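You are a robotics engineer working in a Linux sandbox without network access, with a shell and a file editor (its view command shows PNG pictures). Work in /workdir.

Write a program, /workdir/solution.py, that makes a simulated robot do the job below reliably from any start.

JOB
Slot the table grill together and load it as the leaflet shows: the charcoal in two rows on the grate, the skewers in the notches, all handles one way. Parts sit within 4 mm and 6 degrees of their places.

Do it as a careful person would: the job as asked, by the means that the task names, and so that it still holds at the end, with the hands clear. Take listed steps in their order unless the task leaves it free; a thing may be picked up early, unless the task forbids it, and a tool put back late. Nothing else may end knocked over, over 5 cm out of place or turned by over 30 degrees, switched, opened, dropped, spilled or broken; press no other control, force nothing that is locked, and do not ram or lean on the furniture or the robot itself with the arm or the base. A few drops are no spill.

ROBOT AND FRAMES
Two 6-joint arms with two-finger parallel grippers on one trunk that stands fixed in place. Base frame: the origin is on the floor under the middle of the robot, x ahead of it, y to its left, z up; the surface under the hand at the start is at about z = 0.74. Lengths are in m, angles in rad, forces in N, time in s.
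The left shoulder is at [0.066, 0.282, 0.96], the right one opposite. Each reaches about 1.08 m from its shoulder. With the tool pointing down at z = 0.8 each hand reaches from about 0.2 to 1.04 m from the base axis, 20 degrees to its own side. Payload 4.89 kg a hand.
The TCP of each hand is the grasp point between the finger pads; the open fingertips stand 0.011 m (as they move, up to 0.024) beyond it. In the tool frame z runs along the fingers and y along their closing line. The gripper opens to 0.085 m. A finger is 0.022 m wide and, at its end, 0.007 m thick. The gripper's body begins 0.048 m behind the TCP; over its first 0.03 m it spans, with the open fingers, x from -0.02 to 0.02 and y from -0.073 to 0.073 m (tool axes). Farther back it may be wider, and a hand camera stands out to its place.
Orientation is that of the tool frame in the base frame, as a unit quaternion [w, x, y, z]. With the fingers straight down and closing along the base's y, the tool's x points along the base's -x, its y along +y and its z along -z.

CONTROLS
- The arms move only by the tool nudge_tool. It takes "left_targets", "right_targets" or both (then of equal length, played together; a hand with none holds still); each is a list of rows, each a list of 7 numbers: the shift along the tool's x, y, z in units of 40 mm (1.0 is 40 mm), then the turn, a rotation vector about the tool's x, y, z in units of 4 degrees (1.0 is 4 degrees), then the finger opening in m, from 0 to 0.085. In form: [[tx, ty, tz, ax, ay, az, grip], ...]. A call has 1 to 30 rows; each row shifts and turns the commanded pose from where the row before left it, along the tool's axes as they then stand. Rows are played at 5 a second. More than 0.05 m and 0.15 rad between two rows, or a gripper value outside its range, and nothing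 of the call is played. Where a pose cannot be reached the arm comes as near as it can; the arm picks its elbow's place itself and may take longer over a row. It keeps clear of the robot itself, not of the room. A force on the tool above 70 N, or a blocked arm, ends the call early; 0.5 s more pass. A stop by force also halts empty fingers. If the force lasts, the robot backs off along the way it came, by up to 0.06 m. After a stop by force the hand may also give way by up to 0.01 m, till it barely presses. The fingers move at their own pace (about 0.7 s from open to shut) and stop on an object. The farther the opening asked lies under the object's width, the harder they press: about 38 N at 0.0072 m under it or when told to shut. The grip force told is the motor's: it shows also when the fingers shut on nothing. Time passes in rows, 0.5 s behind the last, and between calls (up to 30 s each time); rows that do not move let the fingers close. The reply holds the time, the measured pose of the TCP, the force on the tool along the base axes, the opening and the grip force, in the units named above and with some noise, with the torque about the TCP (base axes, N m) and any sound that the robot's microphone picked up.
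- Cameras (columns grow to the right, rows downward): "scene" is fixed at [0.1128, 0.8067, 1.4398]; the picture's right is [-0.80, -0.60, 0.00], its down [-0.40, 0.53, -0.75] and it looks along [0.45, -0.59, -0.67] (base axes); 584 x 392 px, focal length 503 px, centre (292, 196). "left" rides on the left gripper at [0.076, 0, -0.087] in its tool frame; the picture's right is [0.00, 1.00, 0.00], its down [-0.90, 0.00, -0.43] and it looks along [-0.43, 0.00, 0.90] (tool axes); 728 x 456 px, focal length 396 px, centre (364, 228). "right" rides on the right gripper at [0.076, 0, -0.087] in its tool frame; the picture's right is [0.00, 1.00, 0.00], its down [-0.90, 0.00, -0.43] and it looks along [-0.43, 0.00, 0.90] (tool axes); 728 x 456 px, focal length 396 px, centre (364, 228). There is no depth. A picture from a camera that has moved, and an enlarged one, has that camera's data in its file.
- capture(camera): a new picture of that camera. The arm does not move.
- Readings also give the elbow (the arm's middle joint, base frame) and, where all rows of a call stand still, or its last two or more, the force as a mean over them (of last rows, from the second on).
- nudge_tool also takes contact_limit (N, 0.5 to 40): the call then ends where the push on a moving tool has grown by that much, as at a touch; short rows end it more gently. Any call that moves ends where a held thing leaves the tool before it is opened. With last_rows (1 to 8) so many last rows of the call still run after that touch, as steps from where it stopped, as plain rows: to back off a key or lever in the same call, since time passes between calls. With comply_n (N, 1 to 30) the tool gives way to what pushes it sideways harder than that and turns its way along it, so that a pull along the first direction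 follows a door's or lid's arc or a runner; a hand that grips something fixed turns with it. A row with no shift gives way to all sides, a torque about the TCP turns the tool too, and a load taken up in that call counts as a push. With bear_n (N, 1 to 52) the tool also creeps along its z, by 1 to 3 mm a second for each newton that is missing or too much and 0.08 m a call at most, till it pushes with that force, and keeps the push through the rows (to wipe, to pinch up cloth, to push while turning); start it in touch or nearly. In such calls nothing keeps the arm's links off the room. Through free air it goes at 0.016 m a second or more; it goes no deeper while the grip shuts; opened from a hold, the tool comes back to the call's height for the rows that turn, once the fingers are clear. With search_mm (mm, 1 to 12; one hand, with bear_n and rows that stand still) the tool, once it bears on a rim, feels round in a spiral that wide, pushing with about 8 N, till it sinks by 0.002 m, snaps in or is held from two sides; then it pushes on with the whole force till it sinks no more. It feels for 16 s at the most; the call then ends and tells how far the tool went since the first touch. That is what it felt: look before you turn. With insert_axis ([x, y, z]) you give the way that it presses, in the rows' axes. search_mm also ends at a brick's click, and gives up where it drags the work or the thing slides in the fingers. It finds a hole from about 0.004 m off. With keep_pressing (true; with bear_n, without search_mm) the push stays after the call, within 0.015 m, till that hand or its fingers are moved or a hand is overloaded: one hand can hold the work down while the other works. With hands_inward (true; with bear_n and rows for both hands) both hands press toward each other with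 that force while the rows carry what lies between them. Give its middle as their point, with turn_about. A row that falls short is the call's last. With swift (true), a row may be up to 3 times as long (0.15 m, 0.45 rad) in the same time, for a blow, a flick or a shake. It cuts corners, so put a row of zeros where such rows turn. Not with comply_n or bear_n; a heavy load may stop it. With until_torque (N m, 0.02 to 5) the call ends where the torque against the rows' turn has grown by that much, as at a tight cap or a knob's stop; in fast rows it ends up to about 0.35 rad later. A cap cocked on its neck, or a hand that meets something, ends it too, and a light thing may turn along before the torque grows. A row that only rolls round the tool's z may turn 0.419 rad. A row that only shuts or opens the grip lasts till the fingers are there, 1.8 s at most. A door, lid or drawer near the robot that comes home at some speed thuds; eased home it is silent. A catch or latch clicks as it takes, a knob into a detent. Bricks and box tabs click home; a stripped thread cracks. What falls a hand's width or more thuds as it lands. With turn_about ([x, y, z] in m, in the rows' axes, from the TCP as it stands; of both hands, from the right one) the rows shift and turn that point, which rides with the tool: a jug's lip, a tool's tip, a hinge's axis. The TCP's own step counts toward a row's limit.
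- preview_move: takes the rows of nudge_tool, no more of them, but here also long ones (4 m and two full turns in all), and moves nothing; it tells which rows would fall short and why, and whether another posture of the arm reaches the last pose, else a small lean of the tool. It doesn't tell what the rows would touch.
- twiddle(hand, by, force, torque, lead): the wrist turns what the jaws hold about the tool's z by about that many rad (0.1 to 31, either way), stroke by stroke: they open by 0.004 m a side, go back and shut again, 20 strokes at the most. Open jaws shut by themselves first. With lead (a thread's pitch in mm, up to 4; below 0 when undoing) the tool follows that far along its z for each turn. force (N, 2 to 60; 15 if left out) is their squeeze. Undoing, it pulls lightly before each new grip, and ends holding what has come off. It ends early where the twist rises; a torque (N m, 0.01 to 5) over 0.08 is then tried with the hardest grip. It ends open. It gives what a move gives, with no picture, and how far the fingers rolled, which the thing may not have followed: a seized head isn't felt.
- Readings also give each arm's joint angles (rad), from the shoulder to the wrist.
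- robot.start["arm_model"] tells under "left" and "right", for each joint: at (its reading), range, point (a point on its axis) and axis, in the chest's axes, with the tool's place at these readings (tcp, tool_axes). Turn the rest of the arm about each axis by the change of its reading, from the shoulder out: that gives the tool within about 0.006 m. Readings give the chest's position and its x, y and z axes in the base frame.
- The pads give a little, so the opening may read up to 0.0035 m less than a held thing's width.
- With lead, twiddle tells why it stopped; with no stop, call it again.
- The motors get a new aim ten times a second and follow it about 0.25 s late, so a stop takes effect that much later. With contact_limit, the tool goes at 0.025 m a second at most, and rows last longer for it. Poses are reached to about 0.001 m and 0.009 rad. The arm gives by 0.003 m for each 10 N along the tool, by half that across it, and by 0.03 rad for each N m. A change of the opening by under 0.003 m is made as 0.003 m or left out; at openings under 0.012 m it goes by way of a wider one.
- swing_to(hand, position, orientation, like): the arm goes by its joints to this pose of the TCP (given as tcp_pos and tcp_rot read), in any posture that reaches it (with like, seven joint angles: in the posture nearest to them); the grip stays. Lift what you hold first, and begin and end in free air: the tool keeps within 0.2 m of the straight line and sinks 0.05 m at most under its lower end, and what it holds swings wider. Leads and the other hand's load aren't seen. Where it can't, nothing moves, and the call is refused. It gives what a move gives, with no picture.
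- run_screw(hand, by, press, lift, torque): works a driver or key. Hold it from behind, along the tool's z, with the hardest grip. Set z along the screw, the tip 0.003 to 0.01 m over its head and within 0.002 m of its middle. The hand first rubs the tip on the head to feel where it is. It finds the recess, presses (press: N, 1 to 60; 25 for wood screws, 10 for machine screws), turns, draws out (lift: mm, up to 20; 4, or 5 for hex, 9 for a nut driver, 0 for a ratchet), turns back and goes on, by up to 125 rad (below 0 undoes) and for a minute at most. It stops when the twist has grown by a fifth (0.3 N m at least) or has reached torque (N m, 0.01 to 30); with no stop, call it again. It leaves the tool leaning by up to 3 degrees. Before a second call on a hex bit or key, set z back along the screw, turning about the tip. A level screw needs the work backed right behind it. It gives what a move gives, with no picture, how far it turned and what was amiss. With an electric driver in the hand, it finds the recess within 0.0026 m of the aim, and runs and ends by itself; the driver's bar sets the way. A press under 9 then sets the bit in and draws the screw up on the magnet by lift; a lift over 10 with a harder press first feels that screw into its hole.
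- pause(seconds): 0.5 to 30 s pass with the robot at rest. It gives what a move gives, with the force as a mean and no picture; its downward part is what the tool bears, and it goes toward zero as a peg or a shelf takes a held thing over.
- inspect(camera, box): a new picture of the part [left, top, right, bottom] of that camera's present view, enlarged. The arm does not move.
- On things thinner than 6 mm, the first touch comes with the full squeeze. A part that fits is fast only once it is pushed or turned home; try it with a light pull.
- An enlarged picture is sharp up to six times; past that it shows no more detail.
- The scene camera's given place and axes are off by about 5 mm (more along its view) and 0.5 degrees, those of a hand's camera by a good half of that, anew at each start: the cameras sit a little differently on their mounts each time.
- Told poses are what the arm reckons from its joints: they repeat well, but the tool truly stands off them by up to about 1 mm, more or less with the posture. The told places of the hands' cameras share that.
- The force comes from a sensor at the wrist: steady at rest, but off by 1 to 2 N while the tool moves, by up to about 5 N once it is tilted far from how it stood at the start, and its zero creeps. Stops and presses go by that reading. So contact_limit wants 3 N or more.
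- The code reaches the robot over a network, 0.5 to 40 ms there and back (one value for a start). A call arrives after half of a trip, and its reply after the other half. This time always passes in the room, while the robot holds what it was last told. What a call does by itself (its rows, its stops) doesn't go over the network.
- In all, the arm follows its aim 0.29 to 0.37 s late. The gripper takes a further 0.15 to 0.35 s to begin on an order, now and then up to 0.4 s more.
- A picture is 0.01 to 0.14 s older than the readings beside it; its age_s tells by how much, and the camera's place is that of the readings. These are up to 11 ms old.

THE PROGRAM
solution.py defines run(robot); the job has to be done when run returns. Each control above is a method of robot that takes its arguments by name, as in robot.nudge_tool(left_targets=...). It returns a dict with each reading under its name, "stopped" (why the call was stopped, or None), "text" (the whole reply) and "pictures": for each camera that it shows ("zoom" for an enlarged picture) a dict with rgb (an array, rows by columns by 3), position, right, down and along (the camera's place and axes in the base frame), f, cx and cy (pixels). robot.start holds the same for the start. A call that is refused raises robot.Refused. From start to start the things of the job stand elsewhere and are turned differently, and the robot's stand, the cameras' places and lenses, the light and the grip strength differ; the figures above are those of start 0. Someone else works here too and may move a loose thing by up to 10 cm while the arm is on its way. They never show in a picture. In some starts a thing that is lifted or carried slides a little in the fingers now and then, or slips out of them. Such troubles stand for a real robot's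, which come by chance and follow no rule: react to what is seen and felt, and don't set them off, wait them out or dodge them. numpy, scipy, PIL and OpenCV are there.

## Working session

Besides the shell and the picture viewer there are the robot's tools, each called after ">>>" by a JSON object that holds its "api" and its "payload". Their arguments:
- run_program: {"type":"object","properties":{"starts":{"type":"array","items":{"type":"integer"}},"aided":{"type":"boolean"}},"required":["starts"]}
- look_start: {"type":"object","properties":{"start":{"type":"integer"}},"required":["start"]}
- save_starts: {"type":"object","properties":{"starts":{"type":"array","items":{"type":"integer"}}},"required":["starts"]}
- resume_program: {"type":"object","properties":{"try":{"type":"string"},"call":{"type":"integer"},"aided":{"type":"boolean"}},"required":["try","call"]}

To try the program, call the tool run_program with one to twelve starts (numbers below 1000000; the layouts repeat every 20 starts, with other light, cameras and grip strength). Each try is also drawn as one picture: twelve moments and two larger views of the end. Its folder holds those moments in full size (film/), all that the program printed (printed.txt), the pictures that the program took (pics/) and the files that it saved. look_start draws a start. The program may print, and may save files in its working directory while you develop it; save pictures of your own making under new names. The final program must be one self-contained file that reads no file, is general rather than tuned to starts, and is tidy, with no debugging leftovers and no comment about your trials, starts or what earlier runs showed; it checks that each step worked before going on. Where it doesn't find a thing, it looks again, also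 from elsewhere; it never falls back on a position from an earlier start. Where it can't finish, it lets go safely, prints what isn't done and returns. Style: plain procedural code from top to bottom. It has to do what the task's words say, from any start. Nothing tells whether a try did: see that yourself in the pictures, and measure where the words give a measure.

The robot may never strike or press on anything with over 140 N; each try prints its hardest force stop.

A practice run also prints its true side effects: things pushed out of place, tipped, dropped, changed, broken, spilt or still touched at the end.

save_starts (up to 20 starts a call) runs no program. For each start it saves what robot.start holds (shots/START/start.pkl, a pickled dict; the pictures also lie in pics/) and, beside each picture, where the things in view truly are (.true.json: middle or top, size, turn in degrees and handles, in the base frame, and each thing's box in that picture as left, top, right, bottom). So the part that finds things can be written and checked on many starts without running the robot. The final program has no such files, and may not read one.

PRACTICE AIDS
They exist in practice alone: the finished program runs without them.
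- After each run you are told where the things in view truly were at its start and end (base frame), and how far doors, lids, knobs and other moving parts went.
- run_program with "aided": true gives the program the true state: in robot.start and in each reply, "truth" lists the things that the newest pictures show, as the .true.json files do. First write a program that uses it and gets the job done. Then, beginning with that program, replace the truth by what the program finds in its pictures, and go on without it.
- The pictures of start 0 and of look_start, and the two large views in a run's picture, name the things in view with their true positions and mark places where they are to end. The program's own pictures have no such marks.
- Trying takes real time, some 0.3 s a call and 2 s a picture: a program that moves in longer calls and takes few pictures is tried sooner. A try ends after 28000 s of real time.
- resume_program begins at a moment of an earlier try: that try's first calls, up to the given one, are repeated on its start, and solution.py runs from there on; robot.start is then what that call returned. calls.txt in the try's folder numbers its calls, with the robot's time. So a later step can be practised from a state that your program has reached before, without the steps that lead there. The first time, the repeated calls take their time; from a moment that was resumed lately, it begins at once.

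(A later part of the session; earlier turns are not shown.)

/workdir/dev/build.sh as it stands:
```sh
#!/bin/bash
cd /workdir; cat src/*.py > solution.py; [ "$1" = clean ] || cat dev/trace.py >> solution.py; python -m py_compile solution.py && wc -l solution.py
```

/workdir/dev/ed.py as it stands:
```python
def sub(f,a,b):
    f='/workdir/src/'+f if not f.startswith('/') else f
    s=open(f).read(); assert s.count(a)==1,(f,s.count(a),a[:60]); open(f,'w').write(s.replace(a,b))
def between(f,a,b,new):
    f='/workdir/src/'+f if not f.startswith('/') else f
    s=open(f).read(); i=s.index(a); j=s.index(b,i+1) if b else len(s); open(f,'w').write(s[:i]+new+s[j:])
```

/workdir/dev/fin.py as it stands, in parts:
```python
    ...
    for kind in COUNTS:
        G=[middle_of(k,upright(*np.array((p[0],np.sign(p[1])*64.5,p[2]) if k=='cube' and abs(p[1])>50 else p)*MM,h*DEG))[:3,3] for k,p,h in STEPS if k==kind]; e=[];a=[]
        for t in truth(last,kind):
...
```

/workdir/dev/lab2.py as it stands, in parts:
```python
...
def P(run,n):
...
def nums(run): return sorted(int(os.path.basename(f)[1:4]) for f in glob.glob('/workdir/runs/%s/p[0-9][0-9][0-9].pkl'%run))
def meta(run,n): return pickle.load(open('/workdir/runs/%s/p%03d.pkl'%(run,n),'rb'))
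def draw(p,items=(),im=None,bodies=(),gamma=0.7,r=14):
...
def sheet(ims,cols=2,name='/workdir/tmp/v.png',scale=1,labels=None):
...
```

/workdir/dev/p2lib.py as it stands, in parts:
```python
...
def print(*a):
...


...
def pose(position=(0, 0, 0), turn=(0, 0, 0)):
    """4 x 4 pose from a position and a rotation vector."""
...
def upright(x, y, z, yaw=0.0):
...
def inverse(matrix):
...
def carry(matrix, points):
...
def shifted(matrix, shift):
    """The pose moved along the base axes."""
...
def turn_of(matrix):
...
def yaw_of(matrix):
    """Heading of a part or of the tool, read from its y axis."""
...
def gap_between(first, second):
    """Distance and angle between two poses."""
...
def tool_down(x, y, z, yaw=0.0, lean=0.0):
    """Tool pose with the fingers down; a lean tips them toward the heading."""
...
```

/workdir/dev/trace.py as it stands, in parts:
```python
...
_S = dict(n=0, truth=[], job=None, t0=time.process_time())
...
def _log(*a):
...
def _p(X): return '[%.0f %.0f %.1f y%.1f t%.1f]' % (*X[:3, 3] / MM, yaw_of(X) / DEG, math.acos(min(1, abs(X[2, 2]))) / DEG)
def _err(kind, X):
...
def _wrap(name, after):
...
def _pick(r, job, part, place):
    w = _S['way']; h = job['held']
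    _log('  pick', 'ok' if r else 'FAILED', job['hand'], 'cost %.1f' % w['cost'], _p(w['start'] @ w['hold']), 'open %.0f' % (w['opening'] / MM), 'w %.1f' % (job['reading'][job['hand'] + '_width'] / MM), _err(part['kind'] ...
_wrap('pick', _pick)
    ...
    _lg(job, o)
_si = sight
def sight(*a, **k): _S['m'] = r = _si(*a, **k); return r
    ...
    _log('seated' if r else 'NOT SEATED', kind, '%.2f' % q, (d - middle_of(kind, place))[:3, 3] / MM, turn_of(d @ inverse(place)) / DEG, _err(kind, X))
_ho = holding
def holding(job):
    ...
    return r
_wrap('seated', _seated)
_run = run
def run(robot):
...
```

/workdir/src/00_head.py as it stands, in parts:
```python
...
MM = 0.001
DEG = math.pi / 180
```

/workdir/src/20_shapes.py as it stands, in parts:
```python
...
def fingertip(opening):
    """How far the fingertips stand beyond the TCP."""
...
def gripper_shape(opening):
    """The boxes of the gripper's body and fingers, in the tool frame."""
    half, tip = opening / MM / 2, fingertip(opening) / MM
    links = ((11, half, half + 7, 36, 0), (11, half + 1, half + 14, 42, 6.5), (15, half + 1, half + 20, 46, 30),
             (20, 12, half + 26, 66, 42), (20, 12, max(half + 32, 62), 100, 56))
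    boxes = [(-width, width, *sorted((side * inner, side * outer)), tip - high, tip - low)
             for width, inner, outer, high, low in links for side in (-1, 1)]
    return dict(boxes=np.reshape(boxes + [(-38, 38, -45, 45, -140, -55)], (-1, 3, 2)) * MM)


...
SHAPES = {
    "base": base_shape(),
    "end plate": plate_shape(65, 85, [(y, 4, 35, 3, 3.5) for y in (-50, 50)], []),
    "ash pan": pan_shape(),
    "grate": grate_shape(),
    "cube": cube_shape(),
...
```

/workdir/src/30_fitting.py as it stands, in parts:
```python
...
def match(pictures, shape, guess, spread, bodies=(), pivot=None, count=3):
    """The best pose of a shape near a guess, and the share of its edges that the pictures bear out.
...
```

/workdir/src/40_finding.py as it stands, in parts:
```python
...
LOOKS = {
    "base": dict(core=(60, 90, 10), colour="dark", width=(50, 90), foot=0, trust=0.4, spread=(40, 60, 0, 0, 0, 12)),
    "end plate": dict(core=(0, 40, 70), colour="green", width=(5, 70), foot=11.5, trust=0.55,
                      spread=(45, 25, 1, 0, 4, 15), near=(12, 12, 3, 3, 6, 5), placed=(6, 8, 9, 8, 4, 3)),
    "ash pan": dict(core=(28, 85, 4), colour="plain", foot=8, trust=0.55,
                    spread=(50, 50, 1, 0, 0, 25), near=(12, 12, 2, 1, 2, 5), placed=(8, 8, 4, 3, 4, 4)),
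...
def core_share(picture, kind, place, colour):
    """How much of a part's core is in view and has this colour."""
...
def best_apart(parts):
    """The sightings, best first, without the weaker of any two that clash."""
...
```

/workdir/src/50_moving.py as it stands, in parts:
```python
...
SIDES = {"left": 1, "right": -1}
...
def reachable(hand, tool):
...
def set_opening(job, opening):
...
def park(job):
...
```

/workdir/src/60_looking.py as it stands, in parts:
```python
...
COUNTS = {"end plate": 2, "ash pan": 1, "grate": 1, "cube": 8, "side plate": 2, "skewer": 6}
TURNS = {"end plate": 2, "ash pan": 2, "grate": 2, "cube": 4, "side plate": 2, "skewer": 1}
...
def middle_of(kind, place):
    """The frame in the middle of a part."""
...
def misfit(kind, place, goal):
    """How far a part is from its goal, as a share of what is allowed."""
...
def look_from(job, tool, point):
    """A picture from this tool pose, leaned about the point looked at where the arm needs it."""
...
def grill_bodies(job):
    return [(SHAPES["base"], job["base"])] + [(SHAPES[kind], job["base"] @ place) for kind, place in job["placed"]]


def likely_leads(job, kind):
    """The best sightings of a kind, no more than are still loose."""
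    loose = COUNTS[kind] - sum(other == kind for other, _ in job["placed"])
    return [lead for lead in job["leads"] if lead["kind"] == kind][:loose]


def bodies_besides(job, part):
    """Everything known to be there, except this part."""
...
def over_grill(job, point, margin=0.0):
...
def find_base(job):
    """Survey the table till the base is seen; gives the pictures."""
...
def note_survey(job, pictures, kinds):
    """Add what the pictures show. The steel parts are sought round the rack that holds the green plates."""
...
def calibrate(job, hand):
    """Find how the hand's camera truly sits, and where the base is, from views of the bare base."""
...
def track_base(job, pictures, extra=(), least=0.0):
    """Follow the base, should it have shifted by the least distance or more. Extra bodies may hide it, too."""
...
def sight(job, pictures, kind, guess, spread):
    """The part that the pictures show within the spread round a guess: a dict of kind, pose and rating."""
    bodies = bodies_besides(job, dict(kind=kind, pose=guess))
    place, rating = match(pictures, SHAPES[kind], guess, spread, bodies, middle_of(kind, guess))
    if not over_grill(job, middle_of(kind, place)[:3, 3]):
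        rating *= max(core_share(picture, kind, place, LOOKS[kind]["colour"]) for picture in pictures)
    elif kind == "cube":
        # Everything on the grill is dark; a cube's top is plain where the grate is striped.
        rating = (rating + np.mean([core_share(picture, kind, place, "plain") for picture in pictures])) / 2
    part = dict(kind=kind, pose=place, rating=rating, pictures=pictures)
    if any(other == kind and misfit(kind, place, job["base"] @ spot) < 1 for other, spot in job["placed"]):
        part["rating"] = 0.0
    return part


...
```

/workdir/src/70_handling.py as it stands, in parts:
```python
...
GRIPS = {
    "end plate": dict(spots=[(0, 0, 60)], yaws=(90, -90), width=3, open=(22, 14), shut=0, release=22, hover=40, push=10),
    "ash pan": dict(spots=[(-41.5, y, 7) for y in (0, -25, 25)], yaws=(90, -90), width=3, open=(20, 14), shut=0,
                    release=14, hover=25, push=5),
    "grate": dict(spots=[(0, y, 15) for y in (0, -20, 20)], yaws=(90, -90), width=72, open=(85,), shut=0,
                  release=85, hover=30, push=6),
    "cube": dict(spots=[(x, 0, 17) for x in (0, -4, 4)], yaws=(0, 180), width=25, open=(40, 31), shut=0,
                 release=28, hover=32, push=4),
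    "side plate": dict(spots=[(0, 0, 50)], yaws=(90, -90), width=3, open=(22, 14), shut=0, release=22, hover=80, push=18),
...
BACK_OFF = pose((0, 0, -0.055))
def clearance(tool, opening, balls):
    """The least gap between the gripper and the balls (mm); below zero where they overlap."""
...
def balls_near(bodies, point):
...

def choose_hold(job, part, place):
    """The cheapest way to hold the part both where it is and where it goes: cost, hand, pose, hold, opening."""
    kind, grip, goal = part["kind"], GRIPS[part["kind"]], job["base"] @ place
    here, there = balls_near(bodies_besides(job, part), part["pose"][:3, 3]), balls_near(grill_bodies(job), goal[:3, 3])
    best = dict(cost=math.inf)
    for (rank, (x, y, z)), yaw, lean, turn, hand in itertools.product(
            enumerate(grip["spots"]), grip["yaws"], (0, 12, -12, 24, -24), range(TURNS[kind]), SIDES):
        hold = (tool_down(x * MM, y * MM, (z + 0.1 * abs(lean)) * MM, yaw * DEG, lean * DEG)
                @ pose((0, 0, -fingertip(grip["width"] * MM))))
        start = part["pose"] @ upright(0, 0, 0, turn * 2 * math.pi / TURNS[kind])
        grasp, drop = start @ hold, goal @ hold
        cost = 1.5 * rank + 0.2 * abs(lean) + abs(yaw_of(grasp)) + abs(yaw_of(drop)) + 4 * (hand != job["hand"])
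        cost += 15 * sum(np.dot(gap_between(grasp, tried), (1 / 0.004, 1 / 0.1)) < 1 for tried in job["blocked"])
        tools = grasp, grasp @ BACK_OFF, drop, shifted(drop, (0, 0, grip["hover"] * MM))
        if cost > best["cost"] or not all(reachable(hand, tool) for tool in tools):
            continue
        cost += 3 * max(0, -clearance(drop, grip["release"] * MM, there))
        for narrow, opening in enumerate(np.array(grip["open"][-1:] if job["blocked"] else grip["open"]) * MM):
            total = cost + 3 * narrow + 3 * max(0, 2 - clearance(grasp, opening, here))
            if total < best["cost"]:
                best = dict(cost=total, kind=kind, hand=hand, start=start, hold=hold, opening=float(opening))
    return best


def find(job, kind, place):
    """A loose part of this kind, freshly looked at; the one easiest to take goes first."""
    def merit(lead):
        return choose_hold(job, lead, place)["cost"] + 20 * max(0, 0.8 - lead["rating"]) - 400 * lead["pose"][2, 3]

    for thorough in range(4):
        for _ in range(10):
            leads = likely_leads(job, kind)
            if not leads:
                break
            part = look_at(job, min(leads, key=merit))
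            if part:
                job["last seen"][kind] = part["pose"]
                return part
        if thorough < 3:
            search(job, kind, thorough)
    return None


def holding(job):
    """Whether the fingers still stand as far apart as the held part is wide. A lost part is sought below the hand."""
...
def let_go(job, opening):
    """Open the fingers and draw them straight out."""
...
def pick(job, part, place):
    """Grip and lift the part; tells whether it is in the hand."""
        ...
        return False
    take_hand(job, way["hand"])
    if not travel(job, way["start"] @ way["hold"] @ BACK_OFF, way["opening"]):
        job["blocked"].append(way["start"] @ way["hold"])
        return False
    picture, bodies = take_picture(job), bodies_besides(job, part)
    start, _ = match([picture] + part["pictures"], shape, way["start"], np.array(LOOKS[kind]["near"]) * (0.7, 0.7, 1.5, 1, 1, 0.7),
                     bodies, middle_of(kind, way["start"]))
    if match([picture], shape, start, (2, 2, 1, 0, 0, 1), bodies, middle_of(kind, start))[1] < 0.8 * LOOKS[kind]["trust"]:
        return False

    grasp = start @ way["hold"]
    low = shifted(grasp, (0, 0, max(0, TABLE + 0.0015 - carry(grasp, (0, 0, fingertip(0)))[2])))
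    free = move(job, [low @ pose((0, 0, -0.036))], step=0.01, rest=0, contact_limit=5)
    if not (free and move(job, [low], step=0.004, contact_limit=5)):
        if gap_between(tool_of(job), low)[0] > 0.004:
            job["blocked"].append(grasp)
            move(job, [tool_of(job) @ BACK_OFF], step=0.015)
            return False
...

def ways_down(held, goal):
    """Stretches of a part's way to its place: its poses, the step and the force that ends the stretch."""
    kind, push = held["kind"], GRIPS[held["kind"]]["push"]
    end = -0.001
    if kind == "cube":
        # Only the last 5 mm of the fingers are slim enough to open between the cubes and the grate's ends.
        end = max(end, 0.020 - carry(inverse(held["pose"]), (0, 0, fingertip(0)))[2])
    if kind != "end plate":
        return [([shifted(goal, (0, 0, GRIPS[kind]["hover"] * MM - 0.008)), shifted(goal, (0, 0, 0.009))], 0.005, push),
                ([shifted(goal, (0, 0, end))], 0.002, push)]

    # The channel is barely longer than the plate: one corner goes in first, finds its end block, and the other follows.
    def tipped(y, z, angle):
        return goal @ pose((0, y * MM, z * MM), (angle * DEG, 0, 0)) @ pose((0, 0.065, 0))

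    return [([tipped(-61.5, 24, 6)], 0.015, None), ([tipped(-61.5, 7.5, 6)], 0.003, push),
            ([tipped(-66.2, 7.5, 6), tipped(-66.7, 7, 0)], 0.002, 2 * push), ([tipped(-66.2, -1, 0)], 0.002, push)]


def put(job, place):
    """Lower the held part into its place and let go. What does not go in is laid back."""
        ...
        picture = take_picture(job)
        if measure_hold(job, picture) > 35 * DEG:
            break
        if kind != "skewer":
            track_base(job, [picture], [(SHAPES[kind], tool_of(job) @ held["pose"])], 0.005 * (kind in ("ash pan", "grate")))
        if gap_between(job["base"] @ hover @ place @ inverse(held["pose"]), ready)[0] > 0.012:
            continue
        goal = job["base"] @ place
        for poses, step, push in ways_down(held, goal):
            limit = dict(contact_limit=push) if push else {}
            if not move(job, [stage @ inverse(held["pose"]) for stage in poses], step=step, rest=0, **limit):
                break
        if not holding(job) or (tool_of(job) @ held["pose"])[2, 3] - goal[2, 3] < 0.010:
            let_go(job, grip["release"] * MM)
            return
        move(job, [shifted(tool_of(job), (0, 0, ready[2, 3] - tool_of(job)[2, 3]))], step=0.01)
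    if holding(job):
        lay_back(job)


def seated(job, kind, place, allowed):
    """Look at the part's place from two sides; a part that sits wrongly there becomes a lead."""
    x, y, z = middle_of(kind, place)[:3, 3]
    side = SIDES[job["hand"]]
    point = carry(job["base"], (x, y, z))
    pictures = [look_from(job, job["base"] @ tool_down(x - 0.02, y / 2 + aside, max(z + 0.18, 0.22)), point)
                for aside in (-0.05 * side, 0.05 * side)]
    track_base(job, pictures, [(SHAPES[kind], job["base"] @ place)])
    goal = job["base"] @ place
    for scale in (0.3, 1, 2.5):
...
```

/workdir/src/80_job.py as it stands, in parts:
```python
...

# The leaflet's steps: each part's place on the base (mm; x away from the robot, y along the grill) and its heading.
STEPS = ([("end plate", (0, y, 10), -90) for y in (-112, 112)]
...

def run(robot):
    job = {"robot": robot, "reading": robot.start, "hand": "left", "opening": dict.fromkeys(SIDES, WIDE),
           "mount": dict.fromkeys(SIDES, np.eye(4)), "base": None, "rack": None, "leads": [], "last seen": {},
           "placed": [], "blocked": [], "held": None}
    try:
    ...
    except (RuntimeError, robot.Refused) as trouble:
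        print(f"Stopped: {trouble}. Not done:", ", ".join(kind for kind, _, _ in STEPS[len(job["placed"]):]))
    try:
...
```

```bash
cd /workdir && cat > tmp/e1.py <<'E'
exec(open('/workdir/dev/ed.py').read())
# finger model: thick from 5 mm
sub('20_shapes.py','(11, half + 1, half + 14, 42, 6.5)','(11, half + 1, half + 14, 42, 5)')
# placed -> dict
sub('60_looking.py','for kind, place in job["placed"]]','for kind, place in job["placed"].values()]')
sub('60_looking.py','sum(other == kind for other, _ in job["placed"])','sum(other == kind for other, _ in job["placed"].values())')
sub('60_looking.py','for other, spot in job["placed"]):','for other, spot in job["placed"].values()):')
H='70_handling.py'
sub(H,'spots=[(0, y, 15) for y in (0, -20, 20)]','spots=[(0, y, 12) for y in (0, -20, 20)]')
sub(H,'''dict(spots=[(x, 0, 17) for x in (0, -4, 4)], yaws=(0, 180), width=25, open=(40, 31), shut=0,
                 release=28, hover=32, push=4),''','''dict(spots=[(0, 0, 13)] + [(x, 0, 17) for x in (0, -4, 4)], yaws=(0, 90, -90, 180), width=25,
                 open=(40, 31), shut=0, release=28, hover=32, push=4),''')
between(H,'def choose_hold','def find(','''def release_height(kind, tool, balls):
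    """How far over its place a part has to be let go, so that the fingers push nothing; tool is their pose there."""
    for height in np.arange(-1, 8) * MM:
        if all(clearance(shifted(tool, (0, 0, height)), GRIPS[kind][state] * MM, balls) > 0
               for state in ("width", "release")):
            break
    return height


def choose_hold(job, part, place):
    """The cheapest way to hold the part both where it is and where it goes: cost, hand, pose, hold, opening."""
    kind, grip, goal = part["kind"], GRIPS[part["kind"]], job["base"] @ place
    here, there = balls_near(bodies_besides(job, part), part["pose"][:3, 3]), balls_near(grill_bodies(job), goal[:3, 3])
    openings = np.array(grip["open"][-1:] if job["blocked"] else grip["open"]) * MM
    best = dict(cost=math.inf)
    for lean, (rank, (x, y, z)), yaw in itertools.product((0, 12, -12, 24, -24), enumerate(grip["spots"]), grip["yaws"]):
        hold = (tool_down(x * MM, y * MM, (z + 0.1 * abs(lean)) * MM, yaw * DEG, lean * DEG)
                @ pose((0, 0, -fingertip(grip["width"] * MM))))
        drop = goal @ hold
        least = 1.5 * rank + 0.2 * abs(lean) + abs(yaw_of(drop))
        if least < best["cost"]:
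            least += 1.5 * (release_height(kind, drop, there) / MM + 1)
        for turn, hand in itertools.product(range(TURNS[kind]), SIDES):
            start = part["pose"] @ upright(0, 0, 0, turn * 2 * math.pi / TURNS[kind])
            grasp = start @ hold
            cost = least + abs(yaw_of(grasp)) + 4 * (hand != job["hand"])
            cost += 15 * sum(np.dot(gap_between(grasp, tried), (1 / 0.005, 1 / 0.1)) < 1 for tried in job["blocked"])
            tools = grasp, grasp @ BACK_OFF, drop, shifted(drop, (0, 0, grip["hover"] * MM))
            if cost > best["cost"] or not all(reachable(hand, tool) for tool in tools):
                continue
            for narrow, opening in enumerate(openings):
                total = cost + 3 * narrow + 3 * max(0, 2 - clearance(grasp, opening, here))
                if total < best["cost"]:
                    best = dict(cost=total, kind=kind, hand=hand, start=start, hold=hold, opening=float(opening))
    return best


''')
sub(H,'''    if match([picture], shape, start, (2, 2, 1, 0, 0, 1), bodies, middle_of(kind, start))[1] < 0.8 * LOOKS[kind]["trust"]:
        return False
''','''    share = match([picture], shape, start, (2, 2, 1, 0, 0, 1), bodies, middle_of(kind, start))[1]
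    moved = np.linalg.norm((middle_of(kind, start) - middle_of(kind, way["start"]))[:2, 3])
    if share < 0.8 * LOOKS[kind]["trust"] or moved > 0.005:
        return False
''')
between(H,'def ways_down','    # The channel','''def ways_down(kind, goal, end):
    """Stretches of a part's way to the end height over its goal: its poses, the step and the force that stops it."""
    push = GRIPS[kind]["push"]
    if kind != "end plate":
        return [([shifted(goal, (0, 0, GRIPS[kind]["hover"] * MM - 0.008)), shifted(goal, (0, 0, 0.009))], 0.005, push),
                ([shifted(goal, (0, 0, end))], 0.002, push)]

''')
sub(H,'''        for poses, step, push in ways_down(held, goal):''','''        end = release_height(kind, goal @ inverse(held["pose"]), balls_near(grill_bodies(job), goal[:3, 3]))
        for poses, step, push in ways_down(kind, goal, end):''')
sub(H,'''            let_go(job, grip["release"] * MM)
            return
''','''            if kind == "cube" and end > 0 and holding(job):
                # The cube turns a little as it settles on the grate; a second grip squares it.
                set_opening(job, grip["release"] * MM)
                set_opening(job, grip["shut"] * MM)
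            let_go(job, grip["release"] * MM)
            return
''')
between(H,'def seated',None,'')
s=open('/workdir/src/'+H).read().rstrip('\n')+'\n'; open('/workdir/src/'+H,'w').write(s)
between('80_job.py','# The leaflet','def run(','''# The leaflet's steps: each part and its place on the base (x away from the robot, y along the grill).
STEPS = [(kind, upright(x * MM, y * MM, z * MM, yaw * DEG)) for kind, x, y, z, yaw in (
    [("end plate", 0, y, 10, -90) for y in (-112, 112)]
    + [("ash pan", 0, 0, 10, 0), ("grate", 0, 0, 14, 0)]
    + [("cube", x, y, 36, 0) for x in (18, -18) for y in (-64.3, 64.3, -21.5, 21.5)]
    + [("side plate", x, 0, 30, 0) for x in (50, -50)]
    + [("skewer", 0, y, 95, 0) for y in (90, 54, 18, -18, -54, -90)])]


def steps_left(job):
    return [number for number in range(len(STEPS)) if number not in job["placed"]]


def sight_on_grill(job, pictures, kind, place):
    """The part that the pictures show at or near a place on the grill, if any."""
    best, bar = None, LOOKS[kind]["trust"]
    for scale in (0.3, 1, 2.5):
        part = sight(job, pictures, kind, job["base"] @ place, np.array(LOOKS[kind]["placed"]) * scale)
        if part["rating"] > bar:
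            best, bar = part, part["rating"] + 0.08
        if bar > LOOKS[kind]["trust"] + 0.2:
            break
    return best


def check_step(job, number, allowed):
    """Look at the grill from two sides and note whether the step is done. A part that sits wrongly becomes a lead.

    Cubes and skewers lie loose, so those placed before are checked again, and a lost one is sought among them.
    """
    kind, place = STEPS[number]
    x, y, z = middle_of(kind, place)[:3, 3]
    pictures = [look_from(job, job["base"] @ tool_down(x - 0.02, y / 2 + aside * SIDES[job["hand"]], max(z + 0.18, 0.22)),
                          carry(job["base"], (x, y, z))) for aside in (-0.05, 0.05)]
    track_base(job, pictures, [(SHAPES[kind], job["base"] @ place)])
    job["leads"] = [lead for lead in job["leads"] if not over_grill(job, lead["pose"][:3, 3])]
    others = [other for other, step in enumerate(STEPS) if step[0] == kind in ("cube", "skewer") and other != number]
    for other in [number] + others:
        due = job["placed"].pop(other, None) or other == number
        if due or number not in job["placed"]:
            part = sight_on_grill(job, pictures[::-1], *STEPS[other])
            if part and due and misfit(kind, part["pose"], job["base"] @ STEPS[other][1]) < max(allowed, other != number):
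                job["placed"][other] = STEPS[other]
            elif part:
                job["leads"] = best_apart([dict(part, rating=1.0)] + job["leads"])


def do_step(job, number):
    """Bring a part to its place, with fresh tries where it slips or sits wrongly."""
    kind, place = STEPS[number]
    job["blocked"], allowed = [], 0.8
    for _ in range(10):
        part = find(job, kind, place)
        if part:
            if not pick(job, part, place):
                continue
            put(job, place)
        check_step(job, number, allowed)
        if number in job["placed"]:
            return
        if not (part or likely_leads(job, kind)):
            raise RuntimeError(f"no loose {kind} is to be seen")
        allowed += 0.1
    raise RuntimeError(f"the {kind} does not get into its place")


def build_grill(job):
    park(job)
    pictures = find_base(job)
    for hand in ("right", "left"):
        if not (calibrate(job, hand) or calibrate(job, hand)):
            raise RuntimeError(f"the {hand} camera does not make out the base")
    note_survey(job, pictures, COUNTS)
    for _ in range(len(STEPS) + 10):
        do_step(job, steps_left(job)[0])
        if not steps_left(job):
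            return
    raise RuntimeError("the parts do not stay in their places")


''')
sub('80_job.py','"placed": [],','"placed": {},')
sub('80_job.py','kind for kind, _, _ in STEPS[len(job["placed"]):]','STEPS[number][0] for number in steps_left(job)')
E
python tmp/e1.py && cat > tmp/aud.py <<'E'
exec(open('/workdir/dev/lab2.py').read())
import collections
R=collections.defaultdict(list); E=collections.defaultdict(list); T=0
for run in sorted(os.path.basename(d) for d in glob.glob('/workdir/runs/%s*'%sys.argv[1])):
    N=nums(run); M={n:meta(run,n) for n in N}
    for n in N:
        if not('seated' in M[n]['by'] and n-1 in M and 'seated' in M[n-1]['by']): continue
        num=len(M[n]['job']['placed']); kind=STEPS[num][0]
        if kind not in('cube','skewer'): continue
        pics=[P(run,n),P(run,n-1)]; job=pics[0]['job']; job['placed']={i:STEPS[i] for i in range(num+1)}
        job['leads']=[l for l in job['leads'] if not over_grill(job,l['pose'][:3,3])]
        for o in range(len(STEPS)):
            if STEPS[o][0]!=kind: continue
            if o>num and (num%3 or o>num+2): continue
            due=job['placed'].pop(o,None); t=time.time()
            part=sight_on_grill(job,pics,*STEPS[o]); T+=time.time()-t
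            if due:
                job['placed'][o]=due
                R[kind].append((part['rating'] if part else 0,misfit(kind,part['pose'],job['base']@due[1]) if part else 9,run[-3:],n,o))
            else: E[kind].append((part['rating'] if part else 0,run[-3:],n,o))
for k,v in R.items():
    print(k,len(v),'low',['%.2f %.2f %s/%d/%d'%x for x in sorted(v)[:6]]); print('   misfit',['%.2f %.2f %s/%d/%d'%x for x in sorted(v,key=lambda x:-x[1])[:8]])
    print('   empty',len(E[k]),['%.2f %s/%d/%d'%x for x in sorted(E[k],reverse=True)[:8]])
print(T)
E
(python tmp/aud.py 017_start16 > tmp/o1.txt & python tmp/aud.py 017_start17 > tmp/o2.txt; wait); cat tmp/o1.txt tmp/o2.txt
```

```text
cube 216 low ['0.79 0.46 160/108/10', '0.80 0.33 166/71/8', '0.80 0.20 166/81/8', '0.80 0.51 168/86/10', '0.80 0.23 163/81/10', '0.81 0.23 168/71/8']
   misfit ['0.88 0.75 168/86/5', '0.88 0.69 168/71/5', '0.87 0.65 168/81/5', '0.88 0.64 168/76/5', '0.89 0.61 168/66/5', '0.93 0.56 169/76/7', '0.84 0.56 168/86/6', '0.89 0.54 168/81/4']
   empty 24 ['0.00 169/76/11', '0.00 169/76/10', '0.00 169/61/8', '0.00 169/61/7', '0.00 168/76/11', '0.00 168/76/10', '0.00 168/61/8', '0.00 168/61/7']
skewer 126 low ['0.64 0.41 168/117/14', '0.64 0.39 168/124/14', '0.68 0.33 168/110/14', '0.69 0.14 166/117/14', '0.69 0.37 168/103/14', '0.69 0.14 166/131/14']
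   misfit ['0.73 0.57 169/110/14', '0.76 0.51 161/110/14', '0.71 0.49 160/160/14', '0.77 0.46 161/138/14', '0.70 0.44 169/117/14', '0.78 0.44 161/138/15', '0.72 0.43 169/103/14', '0.64 0.41 168/117/14']
   empty 18 ['0.52 161/131/19', '0.48 163/131/19', '0.47 160/153/19', '0.00 169/131/19', '0.00 169/110/17', '0.00 169/110/16', '0.00 168/131/19', '0.00 168/110/17']
51.37150597572327
cube 216 low ['0.79 0.15 171/71/8', '0.80 0.20 173/86/10', '0.81 0.30 171/81/8', '0.81 0.24 174/86/8', '0.81 0.37 171/76/9', '0.82 0.27 171/81/10']
   misfit ['0.88 0.49 174/71/5', '0.91 0.47 173/81/5', '0.91 0.45 174/86/5', '0.90 0.44 178/74/7', '0.91 0.43 174/56/5', '0.89 0.43 174/61/5', '0.91 0.43 173/56/4', '0.89 0.41 175/71/7']
   empty 24 ['0.00 178/79/11', '0.00 178/79/10', '0.00 178/61/8', '0.00 178/61/7', '0.00 177/76/11', '0.00 177/76/10', '0.00 177/61/8', '0.00 177/61/7']
skewer 126 low ['0.67 0.21 174/124/14', '0.67 0.19 174/131/14', '0.67 0.18 173/124/14', '0.68 0.28 171/128/14', '0.68 0.13 175/103/14', '0.68 0.36 171/135/14']
   misfit ['0.74 0.60 173/103/14', '0.71 0.50 173/110/15', '0.70 0.48 171/142/14', '0.75 0.47 178/120/14', '0.72 0.44 178/113/14', '0.79 0.43 174/103/14', '0.74 0.43 177/129/15', '0.72 0.42 177/143/14']
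   empty 18 ['0.47 173/131/19', '0.45 178/134/19', '0.00 178/113/17', '0.00 178/113/16', '0.00 177/136/19', '0.00 177/115/17', '0.00 177/115/16', '0.00 175/131/19']
50.540597677230835
```

```bash
cd /workdir && cat > tmp/v2.py <<'E'
exec(open('/workdir/dev/lab2.py').read())
ims=[]
for run,n in (('017_start161',131),('017_start173',131)):
    pics=[P(run,n),P(run,n-1)]; job=pics[0]['job']; job['placed']={i:STEPS[i] for i in range(19)}
    part=sight_on_grill(job,pics,*STEPS[19]); print(part['rating'],(inverse(job['base'])@part['pose'])[:3,3]/MM,[core_share(p,'skewer',part['pose'],'red') for p in pics])
    for o in range(14,19): print('   ',[round(core_share(p,'skewer',job['base']@STEPS[o][1],'red'),2) for p in pics],end='')
    print()
    ims+=[draw(p,[(SHAPES['skewer'],part['pose'])],r=24) for p in pics]
sheet(ims,2,scale=0.8)
E
python tmp/v2.py; git -C /workdir status 2>/dev/null | head -2; sed -n 1,60p src/80_job.py | head -20
```

```text
0.5238459114439477 [  19.6 -110.1   96. ] [np.float64(0.0), np.float64(0.0)]
    [np.float64(0.95), np.float64(0.89)]    [np.float64(0.92), np.float64(0.89)]    [np.float64(0.9), np.float64(0.89)]    [np.float64(0.92), np.float64(0.92)]    [np.float64(0.94), np.float64(0.9)]
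0.4675860498980299 [  19.  -110.1   94.6] [np.float64(0.0), np.float64(0.0)]
    [np.float64(0.94), np.float64(0.9)]    [np.float64(0.97), np.float64(0.97)]    [np.float64(0.97), np.float64(0.95)]    [np.float64(0.94), 1.0]    [np.float64(0.9), 1.0]


# ---------------------------------------------------------------- the job

# The leaflet's steps: each part and its place on the base (x away from the robot, y along the grill).
STEPS = [(kind, upright(x * MM, y * MM, z * MM, yaw * DEG)) for kind, x, y, z, yaw in (
    [("end plate", 0, y, 10, -90) for y in (-112, 112)]
    + [("ash pan", 0, 0, 10, 0), ("grate", 0, 0, 14, 0)]
    + [("cube", x, y, 36, 0) for x in (18, -18) for y in (-64.3, 64.3, -21.5, 21.5)]
    + [("side plate", x, 0, 30, 0) for x in (50, -50)]
    + [("skewer", 0, y, 95, 0) for y in (90, 54, 18, -18, -54, -90)])]


def steps_left(job):
    return [number for number in range(len(STEPS)) if number not in job["placed"]]


def sight_on_grill(job, pictures, kind, place):
    """The part that the pictures show at or near a place on the grill, if any."""
    best, bar = None, LOOKS[kind]["trust"]
```

View /workdir/tmp/v.png

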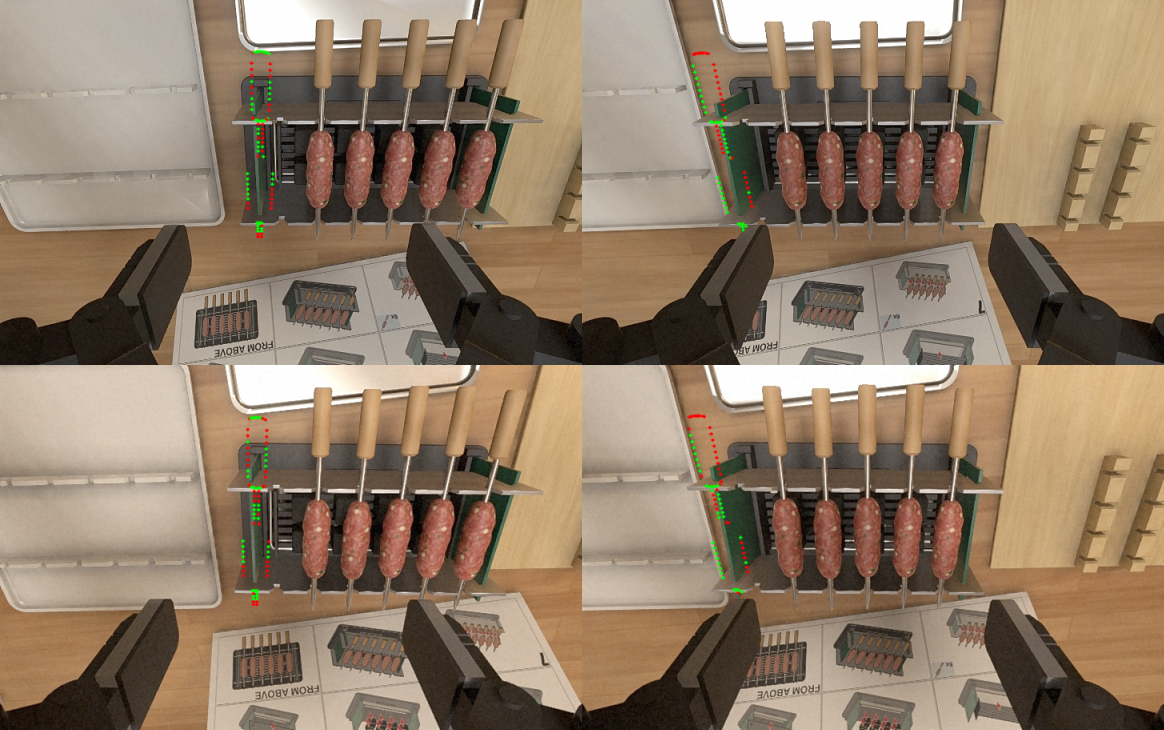

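```bash
cd /workdir && cat > tmp/e2.py <<'E'
exec(open('/workdir/dev/ed.py').read())
sub('60_looking.py','''    if not over_grill(job, middle_of(kind, place)[:3, 3]):
        rating *=''','''    if kind == "skewer" or not over_grill(job, middle_of(kind, place)[:3, 3]):
        rating *=''')
T='/workdir/dev/trace.py'
between(T,'_si = sight','_ho = holding','''_sg = sight_on_grill
def sight_on_grill(job, pictures, kind, place):
    r = _sg(job, pictures, kind, place); _S['m'].append((r, kind, place)); return r
_cs = check_step
def check_step(job, number, allowed):
    _S['m'] = []; before = set(job['placed']); _cs(job, number, allowed)
    for k, (r, kind, place) in enumerate(_S['m']):
        n = next(i for i, s in enumerate(STEPS) if s[1] is place); ok = n in job['placed']
        if k and (ok or (not r and n not in before)): continue
        tag = ('seated' if ok else 'NOT SEATED') if not k else 'AUDIT %d' % n
        if not r: _log(tag, kind, 'nothing there'); continue
        X = r['pose']; d = inverse(job['base']) @ middle_of(kind, X)
        _log(tag, kind, '%.2f' % r['rating'], (d - middle_of(kind, place))[:3, 3] / MM, turn_of(d @ inverse(place)) / DEG, _err(kind, X))
''')
sub(T,"_wrap('seated', _seated)\n",'')
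sub(T,"'open %.0f' % (w['opening'] / MM),","'hold', _p(w['hold']), 'open %.0f' % (w['opening'] / MM),")
sub('/workdir/dev/fin.py',"G=[middle_of(k,upright(*np.array((p[0],np.sign(p[1])*64.5,p[2]) if k=='cube' and abs(p[1])>50 else p)*MM,h*DEG))[:3,3] for k,p,h in STEPS if k==kind]","G=[middle_of(k,p)[:3,3] for k,p in STEPS if k==kind]")
E
python tmp/e2.py && dev/build.sh && cat > tmp/ch.py <<'E'
exec(open('/workdir/dev/lab2.py').read())
run='017_start168'
for n in nums(run):
    m=meta(run,n)
    if m['by'][-1]!='pick': continue
    job=m['job']; num=len(job['placed']); kind,place=STEPS[num]; job['placed']={i:STEPS[i] for i in range(num)}
    part=dict(kind=kind,pose=job['last seen'][kind]); t=time.time(); w=choose_hold(job,part,place); t=time.time()-t
    drop=job['base']@place@w['hold']
    print(num,kind,'cost %.1f'%w['cost'],w['hand'],w['hold'][:3,3]/MM,'yaw %.0f'%(yaw_of(w['hold'])/DEG),w['opening'],'end %.0f'%(release_height(kind,drop,balls_near(grill_bodies(job),drop[:3,3]))/MM),'%.2fs'%t)
E
python tmp/ch.py
```

```text
1308 solution.py
0 end plate cost 1.6 left [-0. -0. 84.] yaw 90 0.022 end -1 0.01s
1 end plate cost 1.6 left [-0. -0. 84.] yaw 90 0.022 end -1 0.01s
2 ash pan cost 3.1 left [-41.5  -0.   31. ] yaw 90 0.02 end -1 0.02s
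3 grate cost 12.1 left [-0.  -0.  27.5] yaw 90 0.085 end 5 0.38s
4 cube cost 1.6 left [-0. -0. 37.] yaw 90 0.04 end -1 0.09s
5 cube cost 1.6 left [-0. -0. 37.] yaw 90 0.04 end -1 0.09s
6 cube cost 0.1 left [-0.  0. 37.] yaw -0 0.04 end -1 0.05s
7 cube cost 0.1 left [-0.  0. 37.] yaw -0 0.04 end -1 0.04s
8 cube cost 6.0 left [-0.  0. 41.] yaw -0 0.04 end 2 0.77s
9 cube cost 6.3 left [-0.  0. 41.] yaw -0 0.04 end 2 0.87s
10 cube cost 0.4 left [-0.  0. 37.] yaw -0 0.04 end -1 0.04s
11 cube cost 0.4 left [-0.  0. 37.] yaw -0 0.04 end -1 0.04s
12 side plate cost 3.1 left [-0. -0. 74.] yaw 90 0.022 end -1 0.02s
13 side plate cost 3.1 left [-0. -0. 74.] yaw 90 0.022 end -1 0.02s
14 skewer cost 0.0 right [-98.   0.  15.] yaw -0 0.024 end -1 0.02s
15 skewer cost 0.0 right [-98.   0.  15.] yaw -0 0.024 end -1 0.02s
16 skewer cost 0.0 right [-98.   0.  15.] yaw -0 0.024 end -1 0.02s
17 skewer cost 0.0 right [-98.   0.  15.] yaw -0 0.024 end -1 0.02s
18 skewer cost 1.6 right [-98.   0.  15.] yaw -0 0.024 end -1 0.02s
19 skewer cost 0.9 right [-98.   0.  15.] yaw -0 0.024 end -1 0.02s
```

```bash
cd /workdir && python - <<'E'
exec(open('/workdir/dev/ed.py').read())
sub('70_handling.py','GRIPS[kind][state] * MM, balls) > 0\n','GRIPS[kind][state] * MM, balls) > 0.5\n')
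E
dev/build.sh && python tmp/ch.py | awk '{print $1,$2,$(NF-2),$(NF-1)}' | tr '\n' ';'
```

```text
1308 solution.py
0 end end -1;1 end end -1;2 ash end -1;3 grate end 5;4 cube end -1;5 cube end -1;6 cube end -1;7 cube end -1;8 cube end 3;9 cube end 3;10 cube end -1;11 cube end -1;12 side end -1;13 side end -1;14 skewer end -1;15 skewer end -1;16 skewer end -1;17 skewer end -1;18 skewer end -1;19 skewer end -1;
```

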